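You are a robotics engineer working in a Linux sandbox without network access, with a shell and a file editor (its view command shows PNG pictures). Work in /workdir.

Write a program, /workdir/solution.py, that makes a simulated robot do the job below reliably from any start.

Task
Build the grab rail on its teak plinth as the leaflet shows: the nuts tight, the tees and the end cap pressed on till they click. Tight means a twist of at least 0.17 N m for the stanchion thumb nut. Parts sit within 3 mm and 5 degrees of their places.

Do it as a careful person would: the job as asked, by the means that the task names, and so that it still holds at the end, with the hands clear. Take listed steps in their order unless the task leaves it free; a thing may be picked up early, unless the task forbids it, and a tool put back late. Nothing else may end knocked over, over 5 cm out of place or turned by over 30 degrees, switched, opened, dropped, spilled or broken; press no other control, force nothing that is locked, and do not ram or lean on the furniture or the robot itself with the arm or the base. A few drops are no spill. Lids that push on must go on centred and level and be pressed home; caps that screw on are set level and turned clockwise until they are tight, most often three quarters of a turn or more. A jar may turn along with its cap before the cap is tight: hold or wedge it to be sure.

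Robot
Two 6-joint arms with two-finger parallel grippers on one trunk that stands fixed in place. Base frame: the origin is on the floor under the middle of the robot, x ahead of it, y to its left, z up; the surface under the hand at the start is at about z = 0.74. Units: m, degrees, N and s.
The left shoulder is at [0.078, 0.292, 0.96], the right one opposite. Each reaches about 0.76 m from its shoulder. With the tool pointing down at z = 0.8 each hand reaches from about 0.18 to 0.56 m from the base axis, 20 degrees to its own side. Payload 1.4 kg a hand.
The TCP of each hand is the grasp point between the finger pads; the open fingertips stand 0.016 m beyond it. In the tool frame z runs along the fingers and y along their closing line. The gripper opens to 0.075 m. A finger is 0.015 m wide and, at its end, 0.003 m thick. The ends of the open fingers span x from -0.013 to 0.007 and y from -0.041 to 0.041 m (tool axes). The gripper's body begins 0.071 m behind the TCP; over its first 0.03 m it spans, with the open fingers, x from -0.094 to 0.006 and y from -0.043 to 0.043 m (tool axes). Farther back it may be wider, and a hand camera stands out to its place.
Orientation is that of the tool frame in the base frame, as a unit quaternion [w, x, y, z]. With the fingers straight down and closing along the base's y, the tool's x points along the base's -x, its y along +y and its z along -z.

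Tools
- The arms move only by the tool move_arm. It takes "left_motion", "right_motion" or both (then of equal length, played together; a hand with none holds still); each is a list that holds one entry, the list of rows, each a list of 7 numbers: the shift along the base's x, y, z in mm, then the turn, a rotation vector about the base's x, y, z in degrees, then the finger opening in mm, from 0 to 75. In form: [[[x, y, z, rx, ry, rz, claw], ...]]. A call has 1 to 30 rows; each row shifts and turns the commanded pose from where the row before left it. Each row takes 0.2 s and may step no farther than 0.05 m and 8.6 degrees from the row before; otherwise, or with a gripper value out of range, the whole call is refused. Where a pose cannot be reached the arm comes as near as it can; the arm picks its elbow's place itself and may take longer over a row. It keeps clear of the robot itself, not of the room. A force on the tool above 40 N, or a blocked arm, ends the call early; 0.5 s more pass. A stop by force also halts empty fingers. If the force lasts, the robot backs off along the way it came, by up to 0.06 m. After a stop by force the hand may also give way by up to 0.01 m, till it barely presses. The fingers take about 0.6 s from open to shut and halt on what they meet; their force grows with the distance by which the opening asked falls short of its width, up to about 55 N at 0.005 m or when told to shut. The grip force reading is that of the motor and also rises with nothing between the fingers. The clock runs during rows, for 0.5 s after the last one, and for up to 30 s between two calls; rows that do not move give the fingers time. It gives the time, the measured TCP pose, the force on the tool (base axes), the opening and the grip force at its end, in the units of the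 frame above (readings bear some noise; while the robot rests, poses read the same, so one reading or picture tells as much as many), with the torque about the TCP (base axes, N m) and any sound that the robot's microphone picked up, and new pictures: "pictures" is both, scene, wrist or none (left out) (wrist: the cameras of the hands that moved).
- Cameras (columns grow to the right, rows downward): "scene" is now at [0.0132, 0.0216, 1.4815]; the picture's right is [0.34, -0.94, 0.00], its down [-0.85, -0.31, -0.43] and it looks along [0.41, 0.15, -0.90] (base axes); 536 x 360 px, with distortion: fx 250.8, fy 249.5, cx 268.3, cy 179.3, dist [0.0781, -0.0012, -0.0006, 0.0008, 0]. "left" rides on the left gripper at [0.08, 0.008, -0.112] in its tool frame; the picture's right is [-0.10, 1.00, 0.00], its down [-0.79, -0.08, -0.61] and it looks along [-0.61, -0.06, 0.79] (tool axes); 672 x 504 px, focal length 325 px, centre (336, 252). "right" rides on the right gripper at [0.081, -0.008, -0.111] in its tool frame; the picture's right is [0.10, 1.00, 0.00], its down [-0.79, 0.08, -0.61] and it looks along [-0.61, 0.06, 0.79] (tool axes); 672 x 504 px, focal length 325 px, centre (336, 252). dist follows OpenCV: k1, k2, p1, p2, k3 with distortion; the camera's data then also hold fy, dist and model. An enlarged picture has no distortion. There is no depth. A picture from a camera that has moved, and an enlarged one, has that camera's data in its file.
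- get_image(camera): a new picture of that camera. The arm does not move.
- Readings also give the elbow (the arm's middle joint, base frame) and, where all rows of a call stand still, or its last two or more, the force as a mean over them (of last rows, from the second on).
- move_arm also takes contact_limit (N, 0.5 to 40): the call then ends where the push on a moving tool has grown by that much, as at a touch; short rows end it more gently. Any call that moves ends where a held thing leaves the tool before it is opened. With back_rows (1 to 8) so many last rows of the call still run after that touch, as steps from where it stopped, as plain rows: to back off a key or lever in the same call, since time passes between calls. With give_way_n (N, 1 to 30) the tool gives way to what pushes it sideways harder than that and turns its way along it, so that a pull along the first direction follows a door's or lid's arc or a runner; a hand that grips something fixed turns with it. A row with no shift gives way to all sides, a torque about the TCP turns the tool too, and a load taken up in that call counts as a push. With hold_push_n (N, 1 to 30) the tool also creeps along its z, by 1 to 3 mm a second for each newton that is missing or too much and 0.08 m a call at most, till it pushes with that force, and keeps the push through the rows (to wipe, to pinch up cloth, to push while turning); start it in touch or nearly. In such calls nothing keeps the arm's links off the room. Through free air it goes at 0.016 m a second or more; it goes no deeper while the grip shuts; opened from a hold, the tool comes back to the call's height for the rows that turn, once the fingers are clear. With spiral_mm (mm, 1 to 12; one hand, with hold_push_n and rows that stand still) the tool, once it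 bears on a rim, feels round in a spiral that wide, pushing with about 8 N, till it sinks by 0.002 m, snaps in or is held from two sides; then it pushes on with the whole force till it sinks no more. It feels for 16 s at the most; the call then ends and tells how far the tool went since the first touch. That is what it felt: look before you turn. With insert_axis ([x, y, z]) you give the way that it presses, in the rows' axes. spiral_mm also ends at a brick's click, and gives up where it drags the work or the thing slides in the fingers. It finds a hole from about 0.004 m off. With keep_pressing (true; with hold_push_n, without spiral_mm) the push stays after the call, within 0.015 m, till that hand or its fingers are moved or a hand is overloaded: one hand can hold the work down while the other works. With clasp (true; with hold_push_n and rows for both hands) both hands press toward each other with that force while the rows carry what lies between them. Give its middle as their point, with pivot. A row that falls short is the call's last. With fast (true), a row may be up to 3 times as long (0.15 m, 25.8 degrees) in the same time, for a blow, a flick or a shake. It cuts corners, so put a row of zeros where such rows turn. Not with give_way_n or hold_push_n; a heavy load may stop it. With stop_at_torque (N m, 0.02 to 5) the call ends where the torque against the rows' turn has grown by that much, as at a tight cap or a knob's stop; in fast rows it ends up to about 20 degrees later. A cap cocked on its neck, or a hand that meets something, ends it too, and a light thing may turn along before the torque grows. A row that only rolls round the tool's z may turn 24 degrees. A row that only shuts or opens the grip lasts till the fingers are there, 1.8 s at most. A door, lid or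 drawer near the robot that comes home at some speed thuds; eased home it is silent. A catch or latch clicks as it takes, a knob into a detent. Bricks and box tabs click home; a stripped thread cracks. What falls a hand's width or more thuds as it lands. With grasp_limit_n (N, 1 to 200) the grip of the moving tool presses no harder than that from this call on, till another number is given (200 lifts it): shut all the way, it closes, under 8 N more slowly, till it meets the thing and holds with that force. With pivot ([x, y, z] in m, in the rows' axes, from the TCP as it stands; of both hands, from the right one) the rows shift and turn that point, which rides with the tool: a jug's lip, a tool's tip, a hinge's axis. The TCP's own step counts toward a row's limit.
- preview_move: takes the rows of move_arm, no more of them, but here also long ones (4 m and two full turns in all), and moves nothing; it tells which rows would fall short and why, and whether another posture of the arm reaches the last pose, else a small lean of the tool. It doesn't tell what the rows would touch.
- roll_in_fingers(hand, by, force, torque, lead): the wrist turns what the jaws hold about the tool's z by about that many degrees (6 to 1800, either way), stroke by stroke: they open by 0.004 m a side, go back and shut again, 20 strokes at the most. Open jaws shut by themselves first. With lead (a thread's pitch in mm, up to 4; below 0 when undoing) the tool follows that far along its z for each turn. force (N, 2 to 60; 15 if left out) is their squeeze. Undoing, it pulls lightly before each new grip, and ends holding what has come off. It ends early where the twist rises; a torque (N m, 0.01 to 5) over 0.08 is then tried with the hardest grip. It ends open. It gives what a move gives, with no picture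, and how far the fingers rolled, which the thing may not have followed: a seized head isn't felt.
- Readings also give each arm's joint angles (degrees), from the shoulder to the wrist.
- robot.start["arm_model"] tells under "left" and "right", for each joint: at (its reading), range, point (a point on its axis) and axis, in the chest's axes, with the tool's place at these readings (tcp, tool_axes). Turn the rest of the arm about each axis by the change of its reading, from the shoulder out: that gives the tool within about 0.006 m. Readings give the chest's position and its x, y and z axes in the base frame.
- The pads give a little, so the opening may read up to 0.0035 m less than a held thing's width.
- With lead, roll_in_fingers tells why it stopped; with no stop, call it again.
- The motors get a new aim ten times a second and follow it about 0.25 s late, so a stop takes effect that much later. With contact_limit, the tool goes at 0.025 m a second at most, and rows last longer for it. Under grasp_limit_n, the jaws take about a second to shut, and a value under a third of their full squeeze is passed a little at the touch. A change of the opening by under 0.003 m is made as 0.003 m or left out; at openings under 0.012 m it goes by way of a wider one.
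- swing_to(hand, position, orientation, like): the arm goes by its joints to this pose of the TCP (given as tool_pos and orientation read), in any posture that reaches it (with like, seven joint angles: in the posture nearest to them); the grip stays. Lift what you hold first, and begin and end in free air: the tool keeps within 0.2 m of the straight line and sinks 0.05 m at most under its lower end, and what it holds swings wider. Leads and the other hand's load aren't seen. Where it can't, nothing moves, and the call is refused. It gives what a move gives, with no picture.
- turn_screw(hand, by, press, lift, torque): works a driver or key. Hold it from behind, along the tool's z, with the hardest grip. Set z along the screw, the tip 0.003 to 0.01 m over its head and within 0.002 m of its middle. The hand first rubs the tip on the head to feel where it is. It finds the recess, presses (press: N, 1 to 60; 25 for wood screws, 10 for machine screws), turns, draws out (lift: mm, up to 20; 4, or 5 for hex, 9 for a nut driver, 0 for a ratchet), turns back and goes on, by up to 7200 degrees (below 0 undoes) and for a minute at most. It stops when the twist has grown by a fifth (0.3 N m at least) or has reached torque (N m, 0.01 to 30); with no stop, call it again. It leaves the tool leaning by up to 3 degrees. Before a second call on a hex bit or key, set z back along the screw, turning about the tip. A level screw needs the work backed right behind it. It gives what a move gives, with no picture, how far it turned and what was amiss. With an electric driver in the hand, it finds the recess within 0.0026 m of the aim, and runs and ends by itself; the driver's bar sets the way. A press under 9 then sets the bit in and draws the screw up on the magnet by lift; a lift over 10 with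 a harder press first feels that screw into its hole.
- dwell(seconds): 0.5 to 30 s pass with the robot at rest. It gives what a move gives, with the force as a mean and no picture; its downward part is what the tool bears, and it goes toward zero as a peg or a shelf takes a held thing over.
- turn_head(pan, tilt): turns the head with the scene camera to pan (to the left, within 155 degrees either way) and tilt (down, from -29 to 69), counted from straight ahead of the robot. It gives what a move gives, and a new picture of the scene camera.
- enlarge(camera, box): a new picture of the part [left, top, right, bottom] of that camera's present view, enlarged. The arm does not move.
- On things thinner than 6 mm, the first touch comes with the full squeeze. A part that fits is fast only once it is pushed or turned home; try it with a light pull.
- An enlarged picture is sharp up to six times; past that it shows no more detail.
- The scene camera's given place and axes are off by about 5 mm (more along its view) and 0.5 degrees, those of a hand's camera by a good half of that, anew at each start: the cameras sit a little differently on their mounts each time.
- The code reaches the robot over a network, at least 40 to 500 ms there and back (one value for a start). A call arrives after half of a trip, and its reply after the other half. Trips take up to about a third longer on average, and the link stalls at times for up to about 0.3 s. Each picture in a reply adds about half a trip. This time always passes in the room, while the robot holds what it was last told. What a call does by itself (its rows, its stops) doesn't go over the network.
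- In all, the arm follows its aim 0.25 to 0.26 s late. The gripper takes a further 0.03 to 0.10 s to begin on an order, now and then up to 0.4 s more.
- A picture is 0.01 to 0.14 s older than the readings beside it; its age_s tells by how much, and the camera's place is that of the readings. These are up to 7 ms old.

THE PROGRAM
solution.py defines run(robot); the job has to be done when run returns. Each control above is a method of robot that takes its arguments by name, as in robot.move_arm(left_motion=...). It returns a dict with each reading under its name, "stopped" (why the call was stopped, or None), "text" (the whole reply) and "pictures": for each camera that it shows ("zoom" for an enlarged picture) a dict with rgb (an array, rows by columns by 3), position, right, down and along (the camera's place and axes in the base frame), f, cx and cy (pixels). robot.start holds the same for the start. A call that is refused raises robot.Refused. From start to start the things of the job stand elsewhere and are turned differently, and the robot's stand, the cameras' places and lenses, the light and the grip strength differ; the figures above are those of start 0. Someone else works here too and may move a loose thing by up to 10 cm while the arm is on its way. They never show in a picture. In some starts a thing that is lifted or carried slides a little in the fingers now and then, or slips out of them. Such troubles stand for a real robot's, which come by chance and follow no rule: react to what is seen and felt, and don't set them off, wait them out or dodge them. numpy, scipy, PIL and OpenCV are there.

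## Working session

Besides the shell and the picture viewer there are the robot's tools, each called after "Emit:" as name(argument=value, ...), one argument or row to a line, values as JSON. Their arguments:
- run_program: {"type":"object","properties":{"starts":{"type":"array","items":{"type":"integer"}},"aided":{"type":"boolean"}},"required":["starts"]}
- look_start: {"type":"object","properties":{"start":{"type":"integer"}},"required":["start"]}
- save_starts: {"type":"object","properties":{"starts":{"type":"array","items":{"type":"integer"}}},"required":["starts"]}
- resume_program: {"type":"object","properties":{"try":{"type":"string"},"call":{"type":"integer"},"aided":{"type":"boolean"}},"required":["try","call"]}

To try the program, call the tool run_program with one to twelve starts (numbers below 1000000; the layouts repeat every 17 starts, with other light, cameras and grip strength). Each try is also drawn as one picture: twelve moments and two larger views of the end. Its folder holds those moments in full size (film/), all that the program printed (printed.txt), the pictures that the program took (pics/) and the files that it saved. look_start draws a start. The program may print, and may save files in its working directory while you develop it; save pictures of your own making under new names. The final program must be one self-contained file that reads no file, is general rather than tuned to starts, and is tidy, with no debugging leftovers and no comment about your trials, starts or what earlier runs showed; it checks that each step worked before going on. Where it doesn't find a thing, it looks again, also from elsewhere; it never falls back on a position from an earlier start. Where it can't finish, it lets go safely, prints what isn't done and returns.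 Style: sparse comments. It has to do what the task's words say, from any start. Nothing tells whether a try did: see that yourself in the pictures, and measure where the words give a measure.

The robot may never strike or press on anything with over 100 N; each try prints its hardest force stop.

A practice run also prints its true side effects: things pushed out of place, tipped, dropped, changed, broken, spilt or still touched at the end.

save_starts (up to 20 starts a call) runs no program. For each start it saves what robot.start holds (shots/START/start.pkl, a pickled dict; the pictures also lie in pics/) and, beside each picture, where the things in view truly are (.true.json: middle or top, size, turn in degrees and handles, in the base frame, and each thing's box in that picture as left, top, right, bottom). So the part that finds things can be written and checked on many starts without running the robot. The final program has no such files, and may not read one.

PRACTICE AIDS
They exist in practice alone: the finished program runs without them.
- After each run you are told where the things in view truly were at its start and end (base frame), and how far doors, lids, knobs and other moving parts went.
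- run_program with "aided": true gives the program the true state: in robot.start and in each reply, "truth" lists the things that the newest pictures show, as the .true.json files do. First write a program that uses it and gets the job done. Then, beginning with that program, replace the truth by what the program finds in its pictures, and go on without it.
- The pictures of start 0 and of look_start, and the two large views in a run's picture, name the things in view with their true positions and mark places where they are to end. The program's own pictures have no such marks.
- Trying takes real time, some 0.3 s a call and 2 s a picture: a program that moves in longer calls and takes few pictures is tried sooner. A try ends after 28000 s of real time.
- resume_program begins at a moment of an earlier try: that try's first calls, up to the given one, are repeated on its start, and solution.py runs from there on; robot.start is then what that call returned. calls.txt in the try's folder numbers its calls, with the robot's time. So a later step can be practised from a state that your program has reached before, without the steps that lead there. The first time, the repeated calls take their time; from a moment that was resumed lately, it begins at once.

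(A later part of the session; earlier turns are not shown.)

```bash
cd /workdir && cat src/g_hands.py
```

```text
# ---------------------------------------------------------------- moving things

REACH = 0.715
PARK = np.array([0, -55, 138, 8, 90, 0]) * DEG


class Move:
    """An arm and a grasp that take a thing to a place."""

    def __init__(self, arm, grasp, place):
        self.arm, self.grasp, self.place = arm, grasp, place


def awkward(q):
    """The cost of a wrist that is wound far round, and of an arm that is folded so that its elbow stands out."""
    return (q[..., 5] / 3) ** 2 + (np.maximum(q[..., 2] - 135 * DEG, 0) / (20 * DEG)) ** 2


def drawn_back(T, distance):
    return T @ shift(z=-distance)


class Hands(Body):
    def __init__(self, robot):
        super().__init__(robot)
        self.world = World(self.arms)
        self.sight, self.retrying, self.stretched = Sight(self, self.world), False, 17

    def other(self, arm):
        return self.right if arm is self.left else self.left

    def wake(self):
        """Folds both arms out of the scene camera's view; a hand that stands out to the side is lifted in over the stair rail."""
        for arm in self.arms:
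            high = np.array([0, -35, 80, 0, 90, 0]) * DEG
            over = [arm.q + np.array([0, -18, 0, -25, 0, 0]) * DEG, np.r_[arm.q[0], high[1:]], high] if arm.q[0] < -10 * DEG else []
            self.follow(arm, over + [PARK])
            self.regain_step(arm)

    def travel(self, arm, q):
        if not arm.in_step:
            self.regain_step(arm)
        self.follow(arm, self.world.route(arm, q), rest=1)

    def park(self, arm, fold=0):
        q = PARK + np.array([0, 0, 0, fold, 0, 0]) * DEG
        if np.abs(arm.q - q).max() > 3 * DEG and not arm.busy:
            self.travel(arm, q)

    def lines(self, goals, length):
        """Joint paths on which the tools go straight, by at most that many mm a row."""
        moves = {arm: gap(arm.tool(), T) for arm, T in goals.items()}
        count = max(math.ceil(max(norm(d[:3]) / (length * MM), norm(d[3:]) / (5 * DEG), 1)) for d in moves.values())
        paths = {arm: arm.solve(np.array([moved(arm.tool(), d * k / count) for k in range(1, count + 1)])) for arm, d in moves.items()}
        for arm, path in paths.items():
            if arm.room(path).min() < 0.5:
                raise Failed(f'the {arm.name} arm cannot reach')
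        return paths

    def glide(self, arm, T, length=15):
        self.play({arm: arm.lead(self.lines({arm: T}, length)[arm])})

    def run_up(self, arm, T, way, again=False):
        """Comes to a pose along a way, with each joint on the side of its play on which going on will keep it.

        Done again, it makes up for the lag that the joints have shown so far."""
        q, behind = arm.solve(np.array([T, shift(*(-8 * MM * way)) @ T]))
        if arm.room(np.array([q, behind])).min() < 0.5:
            raise Failed(f'the {arm.name} arm cannot reach')
        if self.world.clearance(arm, q, None, [(shape, B, 0) for shape, B, _ in self.world.obstacles(arm)], most=0)[0] < -3 * MM:
            raise Failed(f'no room for the {arm.name} hand')
        if not again:
            arm.sides, arm.lag, arm.run_ups = np.where(np.abs(q - behind) > 0.02 * DEG, np.sign(q - behind), 1), np.zeros(6), 0
        run = arm.sides * np.maximum(np.abs(q - behind), 0.6 * DEG)
        aim, back = arm.aims(q, arm.sides) + arm.lag, arm.aims(q - run, -arm.sides) + arm.lag
        first = np.linspace(arm.aim, back, 2 + int(norm(gap(arm.tool(), T)[:3]) / (12 * MM)))[1:]
        self.play({arm: np.vstack([first, back, aim - np.outer([0.9, 0.65, 0.4, 0.2, 0.07, 0], run)])})
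        arm.motion, arm.run_ups = arm.sides.copy(), arm.run_ups + 1
        arm.lag = arm.lag + (q - arm.middle()) / (arm.run_ups + 0.4)
        lag_log(arm, 0)
        note('   run', arm.run_ups, gap(T, arm.tool())[:3] / MM, np.round((q - arm.middle()) * arm.sides / DEG * 100))

    def advance(self, arm, T, length=4):
        """Goes on after a run-up."""
        path, start = self.lines({arm: T}, length)[arm], arm.middle()
        path = np.vstack([path[:-1], (np.vstack([start, path])[-2] + 2 * path[-1]) / 3, path[-1]])
        aims = arm.aims(path, np.sign(path[-1] - start)) + arm.lag
        self.play({arm: np.where(np.abs(path[-1] - start) > 0.3 * DEG, aims, arm.aim + path - start)})

    def strain(self, arm, T, force):
        """The aims at which the arm's soft joints press with a force, and without a twist, where the tool stands at T."""
        q = arm.solve(T)
        give = arm.jacobian(q, T[:3, 3])[:3].T @ force / STIFFNESS
        return arm.aims(q, np.clip(give / DEAD_BAND, -1, 1)) + give

    def set_claw(self, arm, opening, squeeze=200):
        arm.claw = opening
        self.play({arm: arm.aim[None]}, grasp_limit_n=squeeze)

    def rise(self, arm, height, along=EZ):
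        """Lifts the hand, tipping it where the wrist has no more room."""
        q = arm.solve(shift(*(height * along)) @ arm.tool())
        if arm.room(q) > 1:
            self.glide(arm, shift(*(height * along)) @ arm.tool(), 12)
        elif not np.isnan(q).any():
            self.follow(arm, [np.clip(q, arm.limits[0] + 2 * DEG, arm.limits[1] - 2 * DEG)], length=12)
        else:
            self.follow(arm, [arm.middle() - np.array([0, height / 0.6, 0, 0, 0, 0])], length=12)

    def take_view(self, arm, views, obstacles):
        """Goes to the cheapest of the views (cost, target, tool orientation, height in the picture, distance) that it can."""
        for _, target, R, height, distance in sorted(views, key=lambda view: view[0]):
            sight = arm.mount[:3, :3] @ np.array([0, -height, 1]) / math.hypot(height, 1)
            T = shift(*(target - R[:3, :3] @ (arm.mount[:3, 3] + distance * sight))) @ R
            q = arm.solve(T)
            if T[2, 3] > TABLE + 0.11 and arm.room(q) > 7 and self.world.clearance(arm, q, arm.claw, obstacles)[0] > 22 * MM:
                self.travel(arm, q)
                return True
        return False

    def overlook(self, arm, target, swing=0, pitch=5, lean=0):
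        """Turns a hand's camera on a point from a quarter of a metre off, with the hand swung, pitched and leant about so far."""
        self.park(self.other(arm))
        bearing = heading(target - arm.points[0])
        views = [(2 * (1 - ease) + abs(tip) / 20 + abs(distance - 0.25) * 10, target,
                  turn(EZ, bearing + swing * ease) @ turn(EX, lean * ease) @ pointing(EY, pitch + tip), 0.38, distance)
                 for ease, tip, distance in itertools.product((1, 0.7, 0.4, 0), (0, -12, 12, -24, 24), (0.25, 0.22, 0.28))]
        return self.take_view(arm, views, self.world.obstacles(arm))

    def calibrate(self, arm):
        """Looks at the plinth from several sides to learn where the arm truly is."""
        side = 1 if arm is self.left else -1
        for swing, pitch, lean in ((0, 5, 0), (60, 5, 0), (25, 30, -20), (-60, 5, 0), (-10, 15, 25)):
            if self.overlook(arm, apply(self.world.plinth.pose, (0, side * 30 * MM, PLINTH_TOP * MM)), side * swing, pitch, side * lean):
                view = self.look(arm)
                self.sight.fingers(arm, view)
                self.sight.plinth(arm, view, 35 * MM)
        if self.sight.calibrator.views[arm] < 3:
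            raise Failed(f'the {arm.name} hand does not find the plinth')

    def within_reach(self, thing):
        """A thing's pose, drawn in if it seems to lie beyond the longest reach: so far out, places are known less well."""
        way = min((thing.middle - arm.points[0] for arm in self.arms), key=norm) * (1, 1, 0)
        return shift(*way * min(0, REACH / norm(way) - 1)) @ thing.pose

    def reaching(self, arm, T):
        """A tool pose, drawn in by a few mm if the arm is too short for it."""
        way = arm.points[0] - T[:3, 3]
        poses = np.array([shift(*way / norm(way) * k * MM) @ T for k in range(9)])
        return poses[np.argmax(arm.room(arm.solve(poses)) > 1.5)]

    def moves(self, thing, start, places, arms, lift=30 * MM * EZ, lean=70, level=False, accept=None):
        """The best move of a thing from a pose to one of the places (pose, cost), where the tool may lean so far; or None."""
        found = grasps(thing.kind, start)
        if not found or not places:
            return None
        tools, costs = np.array([grasp.tool for grasp in found]), np.array([grasp.cost for grasp in found])
        above = np.array([drawn_back(grasp.tool, grasp.over + 14 * MM) for grasp in found])
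        ends, prices = np.array([T for T, _ in places]), np.array([cost for _, cost in places])
        fair = ends[:, 2, :3] @ tools[:, :3, 2].T < -math.cos(lean * DEG)
        if level:
            fair &= np.abs(ends[:, 2, :3] @ tools[:, :3, 1].T) < np.abs(tools[:, :3, 1] @ start[2, :3]) + 0.1
        start = shift(z=max(0, TABLE - lowest(thing.shape, start))) @ start
        up, options, poses = shift(z=4 * MM), [], {}
        for arm in (arm for arm in arms if not arm.busy):
            taking = arm.solve(np.stack([up @ start @ tools, start @ above, shift(z=22 * MM) @ start @ tools], -3))
            ease = arm.room(taking, self.stretched).min(-1)
            p, g = np.nonzero(fair & (ease > 2))
            if len(g):
                T = ends[p] @ tools[g]
                giving = arm.solve(np.stack([up @ T, drawn_back(T, 30 * MM), shift(*lift) @ T], -3))
                room = arm.room(giving).min(-1)
                cost = costs[g] + prices[p] + (10 / np.maximum(room, 1)) ** 1.5 + (8 / ease[g]) ** 1.5 + awkward(giving[:, 0]) + awkward(taking[g, 0])
                options += [(cost[k], arm, g[k], p[k], taking[g[k]], giving[k]) for k in np.flatnonzero(room > 4)]
                poses[arm] = self.world.obstacles(arm, [thing], alone=not self.other(arm).busy)
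        options.sort(key=lambda option: option[0])
        known, accepted = {}, {}

        def clearance(arm, q, opening):
            key = arm, opening, np.round(q[0] / (0.7 * DEG)).tobytes()
            if key not in known:
                known[key] = self.world.clearance(arm, q, opening, poses[arm], most=8 * MM).min()
            return known[key]

        for margin, play in ((5.5, 15), (3.5, 15), (2, 15), (1.5, 8)):
            for _, arm, g, p, taking, giving in options:
                grasp = found[g]
                grasp.opening = min(75, grasp.width + play)
                if clearance(arm, taking, grasp.opening) < margin * MM:
                    continue
                if clearance(arm, giving, grasp.width + 8) < min(margin, 4) * MM:
                    continue
                if accept and p not in accepted:
                    accepted[p] = accept(settled(thing.kind, places[p][0]))
                if accepted.get(p, True):
                    return Move(arm, grasp, places[p][0])
        return None

    def approach(self, arm, thing, grasp):
        """Brings the open hand over a thing and measures it; False if it is not where it was thought to be."""
        self.park(self.other(arm))
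        obstacles = self.world.obstacles(arm)
        T = thing.pose @ grasp.tool
        arm.claw = max(grasp.opening, 50)
        views = [arm.solve(drawn_back(T, grasp.over + distance * MM)) for distance in (58, 43, 28, 14)]
        views = [q for q in views if arm.room(q) > 2]
        if not views:
            raise Failed(f'no place from which to look at the {thing.name}')
        self.travel(arm, views[int(np.argmax(self.world.clearance(arm, views, arm.claw, obstacles, most=20 * MM)))])
        before = thing.pose
        if not self.sight.loose(self.look_at(arm, thing, 28 * MM), thing, 22 * MM, anyhow=True):
            raise Missing(f'the {thing.name} is not where it was')
        change = gap(before @ grasp.tool, thing.pose @ grasp.tool)
        return norm(change[:3]) < 6 * MM and norm(change[3:]) < 6 * DEG

    def pick(self, arm, thing, grasp):
        """Pinches a thing that the hand has approached, and lifts it a little."""
        arm.claw = grasp.opening
        T, over, thing.origin = self.reaching(arm, thing.pose @ grasp.tool), grasp.over, thing.pose
        self.run_up(arm, drawn_back(T, over), T[:3, 2])
        for _ in range(3):
            if not self.sight.loose(self.look_at(arm, thing), thing, 6 * MM):
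                raise Missing(f'the {thing.name} is not where it was')
            T = self.reaching(arm, thing.pose @ grasp.tool)
            miss = norm(gap(arm.tool(), drawn_back(T, over))[:3])
            if miss > 2 * MM:
                self.run_up(arm, drawn_back(T, over), T[:3, 2], again=True)
            if miss < 5 * MM:
                break
        self.advance(arm, T, 5)
        note('pick', thing.name, gap(T, arm.tool())[:3] / MM, arm.force, arm.q / DEG)
        if norm(gap(arm.tool(), T)[:3]) > 2 * MM:
            self.run_up(arm, T, T[:3, 2], again=True)
            note('pick again', gap(T, arm.tool())[:3] / MM, arm.force)
        if norm(gap(arm.tool(), T)[:3]) > 4 * MM:
            raise Failed(f'the fingers do not get round the {thing.name}')
        self.set_claw(arm, 0, thing.kind.squeeze)
        if abs(arm.width + 1 - grasp.width) > 4:
            raise Missing(f'the fingers did not close on the {thing.name}')
        grip = inv(arm.tool()) @ thing.pose
        pinch = inv(grasp.tool)
        grip[1, 3] = pinch[1, 3]
        arm.load, arm.way_out, arm.weight, arm.weight_at = thing, EZ, thing.kind.weight, apply(grip, thing.shape.middle)
        thing.grip, thing.seat, thing.share = grip, None, 0.8
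        self.rise(arm, 22 * MM)
        self.check_load(arm)

    def check_load(self, arm):
        if not self.holds(arm):
            raise Missing(f'the {arm.load.name} has left the fingers')

    def holds(self, arm):
        return arm.load is not None and arm.width > arm.load.kind.pinches[0][2] - 6

    def release(self, arm, extra=9):
        thing, tool = arm.load, arm.tool()
        thing.pose, arm.load = tool @ thing.grip, None
        self.set_claw(arm, min(75, arm.width + extra + 1))

    def measure(self, arm, load=True):
        """Sees the plinth, and the thing in the hand, with that hand's camera."""
        view = self.look(arm)
        if not self.sight.plinth(arm, view):
            raise Missing('the plinth is not where it was')
        if arm.load:
            self.check_load(arm)
            if load and not self.sight.held(arm, self.look_at(arm, arm.load) if arm.load.shape.radius < SMALL else view):
                raise Missing(f'the {arm.load.name} is not in the fingers as it should be')
        return view

    def seated(self, arm, thing, heights):
        """Measures the plinth and a thing on it, which may stand at these heights (mm) over its seat; gives its pose there, or None."""
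        view = self.measure(arm)
        return self.sight.seated(self.look_at(arm, thing) if thing.shape.radius < SMALL else view, thing, [(0, 0, z) for z in heights])

    def tool_for(self, arm, seat, offset=(0, 0, 0)):
        """The tool pose that puts its load at a seat on the plinth, shifted by an offset in mm."""
        return self.world.plinth.pose @ shift(*np.multiply(offset, MM)) @ seat @ inv(arm.load.grip)

    def line_up(self, arm, seat, way, distance, points, measure=None, within=1.0 * MM):
        """Brings the held thing to a distance (mm) from its seat, back along a way, with its points in line with their places."""
        for attempt in range(4):
            self.run_up(arm, self.tool_for(arm, seat, way * distance), -self.world.plinth.pose[:3, :3] @ way, attempt > 0)
            (measure or self.measure)(arm)
            error = apply(inv(self.world.plinth.pose) @ arm.load.pose, points) - apply(seat, points)
            note('line_up', attempt, error.ravel() / MM, gap(inv(self.world.plinth.pose) @ arm.load.pose, seat)[3:] / DEG)
            if np.linalg.norm(error - np.outer(error @ way, way), axis=1).max() < within * (1 + attempt / 3):
                break

    def height_over(self, arm, seat, way=EZ):
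        self.world.settle()
        return ((inv(self.world.plinth.pose) @ arm.load.pose)[:3, 3] - seat[:3, 3]) @ way / MM

    def wiggle(self, arm, T, way, radius, pivot=None, push=0.0):
        """Moves the tool round a pose in a spiral, pushing against a way with so many N; about a pivot, the radius is an angle."""
        u = np.cross(way, EX if abs(way[0]) < 0.7 else EZ)
        s = np.linspace(0, 1, 26)
        ring = radius * np.sqrt(s) * np.exp(1j * 2 * math.pi * 3.2 * np.sqrt(s))
        offsets = [z.real * u + z.imag * np.cross(way, u) for z in (*ring, ring[-1] / 2, 0j)]
        moves = [shift(*offset) if pivot is None else pose(pivot, rot(offset)) @ pose(-pivot) for offset in offsets]
        give = arm.jacobian(arm.q, T[:3, 3])[:3].T @ way * -push / STIFFNESS
        self.play({arm: arm.lead(arm.solve(np.array(moves) @ T)) + arm.lag + give})
```

```bash
cd /workdir && cat src/h_work.py src/j_job.py
```

```text
# ---------------------------------------------------------------- fetching and placing

class Work(Hands):
    def survey(self):
        """Looks over the table with both arms folded away; if things are missing, again with the hands held otherwise."""
        world = self.world
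        for fold, pan in ((0, 0), (-45, 8)):
            for arm in self.arms:
                self.park(arm, fold)
            found = Survey(*scene_views(self.robot, pan, TILES), world)
            note('survey', [(thing.name, *(thing.middle / MM).round().astype(int).tolist()) for thing in found.things if thing.seat is None], found.corner / MM)
            plinth, mounted, self.plinth_from_head = found.things[0], world.mounted(), found.things[0].middle
            for thing in found.things:
                thing.pose = shift(*world.skew) @ thing.pose
            if not world.things or norm((plinth.middle - world.plinth.middle)[:2]) > 14 * MM:
                self.sight.calibrator.forget_place(plinth.pose, 6 if world.things else 3, 1)
            else:
                plinth = world.plinth
            world.things = ([plinth] + mounted + [arm.load for arm in self.arms if arm.load]
                            + [thing for thing in found.things[1:] if thing.seat is None])
            world.corner, world.clutter = found.corner + world.skew[:2], found.clutter
            if all(len(world.all(name)) == looks[0] for name, looks in LOOKS.items()):
                break

    def attempt(self, step, *what, tries=6):
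        """Does a step; after trouble, frees the hands, looks round and does it anew."""
        for done in range(tries):
            self.retrying = done > 0
            try:
                if done:
                    self.recover()
                return step(*what)
            except Exception as trouble:
                note_trouble(self, step, trouble)
                self.world.upset = True
                if done == tries - 1:
                    raise

    def recover(self):
        free = [arm for arm in self.arms if not arm.busy]
        for arm in free:
            if not arm.in_step:
                self.regain_step(arm)
            if not self.holds(arm):
                arm.load = None
                self.set_claw(arm, min(75, max(arm.claw, arm.width + 10)))
            if arm.tool()[2, 3] < TABLE + 0.17:
                self.rise(arm, 42 * MM, arm.way_out if arm.load else -arm.tool()[:3, 2])
                arm.way_out = EZ
        if not self.right.busy:
            self.survey()
        for arm in free:
            if arm.load:
                self.put_away(arm)

    def spots(self, thing, toward):
        """Free places, on the table or the plinth, at which a thing may be put down: (pose, cost)."""
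        world, reach = self.world, thing.shape.radius
        grid = [(x, y, TABLE) for x in np.arange(0.27, 0.6, 0.025) for y in world.corner[1] - np.arange(0.04, 0.8, 0.025)
                if min(x - world.corner[0], world.corner[1] - y) > reach + 15 * MM]
        points = np.vstack([grid, apply(world.plinth.pose, box((-20, 0, 20), (-20, 0, 20), (PLINTH_TOP,)))])
        free = np.full(len(points), np.inf)
        for shape, T, _ in world.obstacles(self.left, [thing], alone=True):
            for height in (4 * MM, 20 * MM):
                distance = np.min([solid.distance(apply(inv(T), points + height * EZ)) for solid in shape.solids[:1 if shape is PLINTH else None]], 0)
                free = np.minimum(free, np.where((points[:, 2] > TABLE) & (shape is PLINTH), np.inf, distance))
        cost = (np.linalg.norm(points - thing.middle, axis=1) + np.linalg.norm(points - toward, axis=1)) / 0.2 + 0.04 / np.maximum(free - reach, MM)
        chosen = []
        for k in np.argsort(cost):
            if free[k] > reach + 12 * MM and all(norm(points[k] - points[i]) > 45 * MM for i in chosen):
                chosen.append(k)
        return [(points[k], cost[k]) for k in chosen[:16]]

    def put_down_places(self, thing, spots, rests, tipped=False):
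        """Places (pose, cost) at these spots; a thing that is set down a little tipped rights itself."""
        places, tips = [], [(FLAT, 0)] + [(turn(axis, side * 12), 2.0) for axis in (EX, EY) for side in SIDES] * tipped
        for (point, cost), (rest, period), (tip, more) in itertools.product(spots, rests, tips):
            angles = range(0, 360, 20 if period or tipped else 60)
            places += [(T, cost + more) for T in laid(thing.shape, shift(z=-lowest(thing.shape, tip @ rest)) @ tip @ rest, point, angles)]
        return places

    def plan(self, thing, final, toward):
        """The next move toward the one that final(pose) gives, and whether it is that one itself."""
        start, rests, spots = self.within_reach(thing), thing.kind.rests, functools.cache(lambda: self.spots(thing, toward))

        def relay(start, rest, accept=None):
            for first in range(0, len(spots()), 4):
                places = self.put_down_places(thing, spots()[first:first + 4], [rest], rest is not resting(thing.kind, start))
                if move := self.moves(thing, start, places, self.arms, level=True, accept=accept):
                    return move

        def handy(T):
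            return relay(T, rests[-1], final)

        now = resting(thing.kind, start)
        between = rests[1] if now is rests[0] and len(rests) > 2 else now
        # An arm that is nearly stretched has no reach to spare for errors.
        for self.stretched in (30, 17):
            if move := final(start):
                return move, True
            if move := handy(start) or relay(start, between, handy) or between is not now and relay(start, now, lambda T: relay(T, between)):
                return move, False
        raise Failed(f'no way to take the {thing.name} to its place')

    def fetch(self, thing, final, toward, take=True):
        """Takes a thing into the hand as final(pose) asks, or only readies it: it is put elsewhere where one grasp will not do."""
        for _ in range(7):
            for _ in range(3):
                move, direct = self.plan(thing, final, toward)
                if direct and not take:
                    return move
                if self.approach(move.arm, thing, move.grasp):
                    break
            self.pick(move.arm, thing, move.grasp)
            if direct:
                return move
            self.put_down(move.arm, move.place)
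        raise Failed(f'the {thing.name} could not be taken up as it has to be')

    def put_down(self, arm, place):
        thing = arm.load
        self.travel(arm, arm.solve(shift(z=22 * MM) @ place @ inv(thing.grip)))
        self.check_load(arm)
        T = place @ inv(thing.grip)
        self.run_up(arm, shift(z=6 * MM) @ T, -EZ)
        self.advance(arm, shift(z=-2 * MM) @ T, 2)
        self.release(arm)
        thing.pose = settled(thing.kind, pose((*thing.pose[:2, 3], place[2, 3]), place[:3, :3]))
        self.withdraw(arm)

    def put_away(self, arm):
        """Lays down what a hand holds, in whatever way it may sit in the fingers."""
        thing = arm.load
        self.sight.held(arm, self.look_at(arm, thing))
        obstacles = self.world.obstacles(arm)
        places = self.put_down_places(thing, self.spots(thing, thing.middle), thing.kind.rests) + [(thing.origin, 6)]
        tools = np.array([T @ inv(thing.grip) for T, _ in places])
        q = arm.solve(np.stack([shift(z=4 * MM) @ tools, shift(z=25 * MM) @ tools], 1))
        for k in np.argsort([cost for _, cost in places] + 6 * tools[:, 2, 2] + 20 / np.maximum(arm.room(q).min(-1), 1)):
            if arm.room(q[k]).min() > 3 and self.world.clearance(arm, q[k], arm.width + 10, obstacles).min() > 2 * MM:
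                self.travel(arm, q[k, 1])
                try:
                    self.play({arm: arm.lead(self.lines({arm: shift(z=-6 * MM) @ tools[k]}, 3)[arm])}, contact_limit=6)
                except Stopped:
                    pass
                self.release(arm)
                self.regain_step(arm)
                self.withdraw(arm)
                return self.survey()
        raise Failed(f'no place to lay the {thing.name} down')

    def withdraw(self, arm, distance=40 * MM):
        self.rise(arm, distance, -arm.tool()[:3, 2])

    def bring(self, name, seats, way, distance, lean, arms=None, take=True):
        """Fetches the handiest loose thing of a sort and holds it some way (mm) off one of the seats; gives the arm and that seat."""
        world = self.world
        loose = [thing for thing in world.all(name) if thing.seat is None]
        if not loose:
            raise Missing(f'no {name} is to be seen')
        side, goal = np.sign(seats[0][1, 3]), (world.plinth.pose @ seats[0])[:3, 3]
        thing = max(loose, key=lambda thing: side * thing.middle[1] + (norm(thing.middle - goal) < 50 * MM))

        def final(start):
            places = [(world.plinth.pose @ seat, 0) for seat in seats]
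            return self.moves(thing, start, places, arms or self.arms, world.plinth.pose[:3, :3] @ way * distance * MM, lean)

        move = self.fetch(thing, final, goal, take)
        seat = min(seats, key=lambda T: norm(gap(world.plinth.pose @ T, move.place)))
        if take:
            self.travel(move.arm, move.arm.solve(self.tool_for(move.arm, seat, way * distance)))
            move.arm.way_out = world.plinth.pose[:3, :3] @ way
        return move.arm, seat

    def enter(self, arm, seat, way, drop, depth, points):
        """Brings the held thing onto what it meets that far (mm) from its seat, and makes sure that it has gone on by depth."""
        self.heard = ''
        self.measure(arm)
        for _ in range(5):
            self.line_up(arm, seat, way, drop + 4, points)
            self.advance(arm, self.tool_for(arm, seat, way * (drop - depth - 2)), 2.5)
            self.measure(arm, load=False)
            note('ENTRY', arm.load.name, drop, '%.1f' % self.height_over(arm, seat, way), arm.force)
            if self.height_over(arm, seat, way) < drop - 0.7 * depth:
                return
            self.wiggle(arm, self.tool_for(arm, seat, way * (drop - depth)), way, 4.5 * MM)
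            self.sight.calibrator.loosen(2, 1)
            self.measure(arm, load=False)
            note('WIGGLE', '%.1f' % self.height_over(arm, seat, way), arm.force)
            if self.height_over(arm, seat, way) < drop - 0.5 * depth:
                return
            self.rise(arm, 14 * MM, way)
            self.measure(arm)
        raise Failed(f'the {arm.load.name} does not go on')

    def press(self, poses, forces):
        """Pushes each hand, where it stands at its pose, with a growing share of its force (N) till something clicks."""
        last = {arm: arm.aim for arm in poses}
        try:
            for share in np.linspace(0.25, 1, 7):
                self.play({arm: np.linspace(arm.aim, self.strain(arm, T, share * forces[arm]), 5)[[1, 2, 3, 4, 4]] for arm, T in poses.items()})
                note('press', '%.2f' % share, [(arm.force, gap(T, arm.tool()) / UNITS) for arm, T in poses.items()], self.heard)
                if 'snap' in self.heard or 'click' in self.heard:
                    return True
            return False
        finally:
            self.play({arm: np.linspace(arm.aim, last[arm], 8)[1:] for arm in poses})

    def let_go(self, arm, seat):
        thing = arm.load
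        self.release(arm)
        thing.seat = seat
        self.sight.calibrator.loosen(2, 1)
        self.withdraw(arm)

    def leave(self, arm, seat, heights=(0,)):
        """Lets go of a thing at its seat, draws back and measures how it sits."""
        thing = arm.load
        self.let_go(arm, seat)
        for _ in range(3):
            T = self.seated(arm, thing, heights)
            note('LEFT', thing.name, T is not None and gap(seat, T) / UNITS)
            if T is not None:
                return thing
            self.rise(arm, 20 * MM)
        thing.seat = None
        raise Missing(f'the {thing.name} is not at its place')

    def adopt(self, name, seat, heights=(0,)):
        """After trouble, looks whether a thing has got to its seat all the same; gives that thing, or None."""
        world, arm = self.world, self.left if seat[1, 3] > 0 else self.right
        thing, arm.claw = Thing(name, world.plinth.pose @ seat), 75
        if not self.retrying or not self.overlook(arm, thing.middle):
            return None
        near = [other for other in world.all(name) if norm(other.middle - thing.middle) < 25 * MM]
        world.things, thing.seat = [other for other in world.things if other not in near], seat
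        T = self.seated(arm, thing, heights)
        note('ADOPT', name, T is not None and gap(seat, T) / UNITS)
        if T is None:
            world.things += [other for other in near if other.seat is None]
            return None
        thing.seat = shift(z=(T - seat)[2, 3] * (len(heights) > 1)) @ seat
        world.things.append(thing)
        world.settle()
        return thing


# ---------------------------------------------------------------- the steps of the leaflet

STUDS = box((50, -50), (0,), (0,))
NUT_START = 41.0


def turns(seat, axis, angles):
    return [seat @ turn(axis, angle) for angle in angles]


class Stanchions(Work):
    def make_room(self):
        """Slides the plinth away from the robot if the hands could not turn the near nuts."""
        world = self.world
        T = world.plinth.pose
        if apply(T, box((-50,), (-100, 100), (0,)))[:, 0].min() > 0.238:
            return
        rest = world.one('rest')
        farthest = apply(rest.pose, REST.points)[:, 0].min() - PLINTH.high[0] + 40 * MM
        goal = pose((min(0.308, farthest), T[1, 3], TABLE))
        self.drag([goal, shift(-11 * MM) @ goal])
        self.survey()

    def drag(self, goals):
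        """Takes the plinth by its far studs and slides it through these poses."""
        world, grips = self.world, {}
        for arm, side in zip(self.arms, SIDES):
            obstacles = world.obstacles(arm, [world.plinth])
            options = []
            for yaw, pitch in itertools.product(range(-30, 46, 15), (-10, 0, 10)):
                grip = shift(50 * MM, side * 100 * MM, 36 * MM) @ turn(EZ, -side * yaw) @ pointing(EY, pitch) @ shift(0, 0, -8 * MM)
                q = arm.solve(np.array([shift(z=z) @ T @ grip for T in (world.plinth.pose, *goals) for z in (0, 40 * MM)]))
                if arm.room(q).min() > 3:
                    room = world.clearance(arm, q[:2], 30, obstacles, most=15 * MM).min() / MM
                    options.append((room + min(arm.room(q).min(), 12) - abs(pitch) / 4 - abs(yaw) / 10, grip))
            if not options:
                raise Failed('the plinth is out of reach')
            grips[arm] = max(options, key=lambda option: option[0])[1]
            arm.claw = 30
            self.travel(arm, arm.solve(shift(z=40 * MM) @ world.plinth.pose @ grips[arm]))
            self.measure(arm)
            self.run_up(arm, shift(z=22 * MM) @ world.plinth.pose @ grips[arm], -EZ)
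            self.advance(arm, world.plinth.pose @ grips[arm])
        for arm in self.arms:
            self.set_claw(arm, 0)
        note('studs', [arm.width for arm in self.arms])
        if min(arm.width for arm in self.arms) < 2:
            raise Missing('the fingers missed a stud')
        for goal in goals:
            lag = np.zeros((2, 3))
            for _ in range(6):
                paths = self.lines({arm: shift(*more) @ goal @ grips[arm] for arm, more in zip(self.arms, lag)}, 4)
                self.play({arm: arm.lead(path) for arm, path in paths.items()})
                studs = np.array([arm.tool()[:3, 3] - (goal @ grips[arm])[:3, 3] for arm in self.arms]) * (1, 1, 0)
                note('drag', studs.ravel() / MM, [arm.force for arm in self.arms])
                if np.abs(studs[:, 0]).max() < 2.5 * MM:
                    break
                lag = np.clip(lag - np.clip(studs, -14 * MM, 14 * MM) * (1, 0, 0), -45 * MM, 45 * MM)
        self.play({arm: arm.q[None] for arm in self.arms})
        world.plinth.pose = goals[-1]
        self.sight.calibrator.forget_place(goals[-1], 8, 3)
        for arm in self.arms:
            self.set_claw(arm, 30)
            self.rise(arm, 45 * MM)
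            self.measure(arm)

    def lay(self, name, side):
        """Puts a pad or a stanchion over a pair of studs."""
        height = PLINTH_TOP if name == 'pad' else PAD_TOP
        drop, seat = STUD_TOP - height, shift(0, side * 100 * MM, height * MM)
        if self.adopt(name, seat):
            return
        arm, seat = self.bring(name, turns(seat, EZ, (0, 180)), EZ, drop + 20, 21)
        self.enter(arm, seat, EZ, drop, 6, STUDS)
        self.advance(arm, self.tool_for(arm, seat, (0, 0, -2)), 3)
        self.leave(arm, seat)

    def set_nut(self, seat):
        drop = STUD_TOP - NUT_START
        arm, seat = self.bring('nut', turns(seat, EZ, range(0, 360, 20)), EZ, drop + 20, 26)
        self.enter(arm, seat, EZ, drop, 5, np.zeros((1, 3)))
        return self.leave(arm, seat, (0, 3))

    def fasten(self, stud):
        seat = shift(*stud[:2], NUT_START * MM)
        nut = self.adopt('nut', seat, (0, 3, -3, -6)) or self.set_nut(seat)
        try:
            self.screw(nut)
        except Exception:
            self.world.things.remove(nut)
            raise

    def set_tee(self, side):
        drop, seat = POST_TOP + 35 - RAIL_HEIGHT, shift(0, side * 100 * MM, RAIL_HEIGHT * MM)
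        if any(thing.name == 'tee' and thing.seat[1, 3] * side > 0 for thing in self.world.mounted()):
            return
        if tee := self.adopt('tee', seat, (0, 4, 8, 12, 16)):
            tee.seat = seat if (tee.seat - seat)[2, 3] < 1.5 * MM else None
            if tee.seat is not None:
                return
        arm, seat = self.bring('tee', turns(seat, EZ, (0, 180)), EZ, drop + 20, 12)
        self.enter(arm, seat, EZ, drop, 6, box((0,), (-20, 20), (-35,)))
        self.advance(arm, self.tool_for(arm, seat, (0, 0, 4)), 2.5)
        if not self.press({arm: self.tool_for(arm, seat, (0, 0, 2))}, {arm: -38 * EZ}):
            raise Failed('a tee does not click')
        self.let_go(arm, seat)

    def nut_tool(self, nut, yaw, pitch):
        """The tool pose that pinches a nut on its stud, with the fingertips clear of the plate."""
        T = shift(*nut.seat[:3, 3]) @ shift(z=9 * MM) @ turn(EZ, yaw) @ pointing(EY, pitch) @ shift(MM, 0, -10 * MM)
        T[2, 3] += nut.seat[2, 3] + (6 - pitch / 10) * MM - apply(T, FINGERTIPS)[:, 2].min()
        return self.world.plinth.pose @ T

    def stroke_window(self, nut):
        """The arm, its pitch and the first and last heading of the longest handy stroke."""
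        yaws, options = np.arange(-180, 181, 3), []
        seat, nut.seat = nut.seat, shift(*nut.seat[:2, 3], PLATE_TOP * MM)
        for arm, pitch in itertools.product(self.arms, (-10, 0, 10, 20, 30)):
            tools = np.array([self.nut_tool(nut, yaw, pitch) for yaw in yaws])
            q = arm.solve(tools)
            good = (arm.room(q) > 3.5) & (arm.room(arm.solve(shift(z=32 * MM) @ tools)) > 1)
            if good.any():
                obstacles = self.world.obstacles(arm, [nut], alone=True)
                good[good] = self.world.clearance(arm, q[good], 31, obstacles, most=8 * MM) > 2 * MM
            for first, last in np.flatnonzero(np.diff(np.r_[0, good, 0])).reshape(-1, 2) - (0, 1):
                while last - first > 46:
                    first, last = (first + 1, last) if abs(q[first, 5]) > abs(q[last, 5]) else (first, last - 1)
                span = yaws[last] - yaws[first]
                stretch = max(0, 30 - arm.room(q[first:last + 1] * (1, 1, 1, 1, 1, 0)).min()) / 100
                options.append((span * (1 - abs(pitch) / 80 - stretch), span, arm, pitch, yaws[last], yaws[first]))
        nut.seat = seat
        options = [option for option in options if option[1] > 24]
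        if not options:
            raise Failed('no room to turn a nut')
        return max(options, key=lambda option: option[0])[2:]

    def screw(self, nut):
        """Runs a nut down its stud, stroke by stroke, till its twist rises."""
        arm, pitch, first, last = self.stroke_window(nut)
        note('window', arm.name, pitch, first, last)
        self.park(self.other(arm))
        arm.claw = 36
        self.travel(arm, arm.solve(shift(z=25 * MM) @ self.nut_tool(nut, first, pitch)))
        self.measure(arm)
        self.run_up(arm, shift(z=14 * MM) @ self.nut_tool(nut, first, pitch), -EZ)
        self.advance(arm, self.nut_tool(nut, first, pitch))
        trim, stops, turned_by = np.zeros(3), 0, (NUT_START - nut.seat[2, 3] / MM) * 360
        for stroke in itertools.count():
            yaws = np.linspace(first, last, math.ceil((first - last) / (13 if turned_by < 1900 else 7)) + 1)
            path = arm.solve(np.array([shift(*trim) @ self.nut_tool(nut, yaw, pitch) for yaw in yaws]))
            try:
                self.play({arm: np.c_[np.vstack([arm.aim, arm.lead(path[1:])]), [0] * len(yaws)]}, fast=True,
                          grasp_limit_n=40 if turned_by < 2700 else 200, stop_at_torque=0.3)
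                stops = 0
            except Stopped as stop:
                if 'torque' not in str(stop):
                    raise
                stops += 1
            if abs(arm.width - 24) > 4:
                raise Missing('the fingers did not close on the nut')
            yaw = heading((inv(self.world.plinth.pose) @ arm.tool())[:3, 1]) - 90
            turned_by += wrap(first - yaw - 90) + 90
            nut.seat = shift(*nut.seat[:2, 3], max(PLATE_TOP, NUT_START - turned_by / 360) * MM)
            note('stroke', stroke, '%.0f' % turned_by, 'tq %.2f' % arm.torque[2], 'w %.1f' % arm.width, stops, nut_truth(nut))
            if stops:
                self.set_claw(arm, 32)
                self.regain_step(arm)
                path = np.vstack([path[yaws > first - wrap(first - yaw - 90) - 91], arm.middle()])
            if stops >= (1 if turned_by > 1700 else 3) or turned_by > 3600:
                break
            self.play({arm: np.c_[np.vstack([arm.aim, arm.lead(path[-2::-1])]), [32] * len(path)]}, fast=True)
            trim += 0.4 * gap(arm.tool(), self.nut_tool(nut, first, pitch))[:3]
            if stroke % 6 == 5:
                self.sight.plinth(arm, self.look(arm))
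        self.set_claw(arm, 36)
        self.withdraw(arm)
        T = self.seated(arm, nut, (0, 3, 6))
        note('nut seat', T is not None and T[:3, 3] / MM)
        if not stops or T is None or T[2, 3] > (PLATE_TOP + 3.5) * MM:
            raise Failed('a nut is not tight')
```

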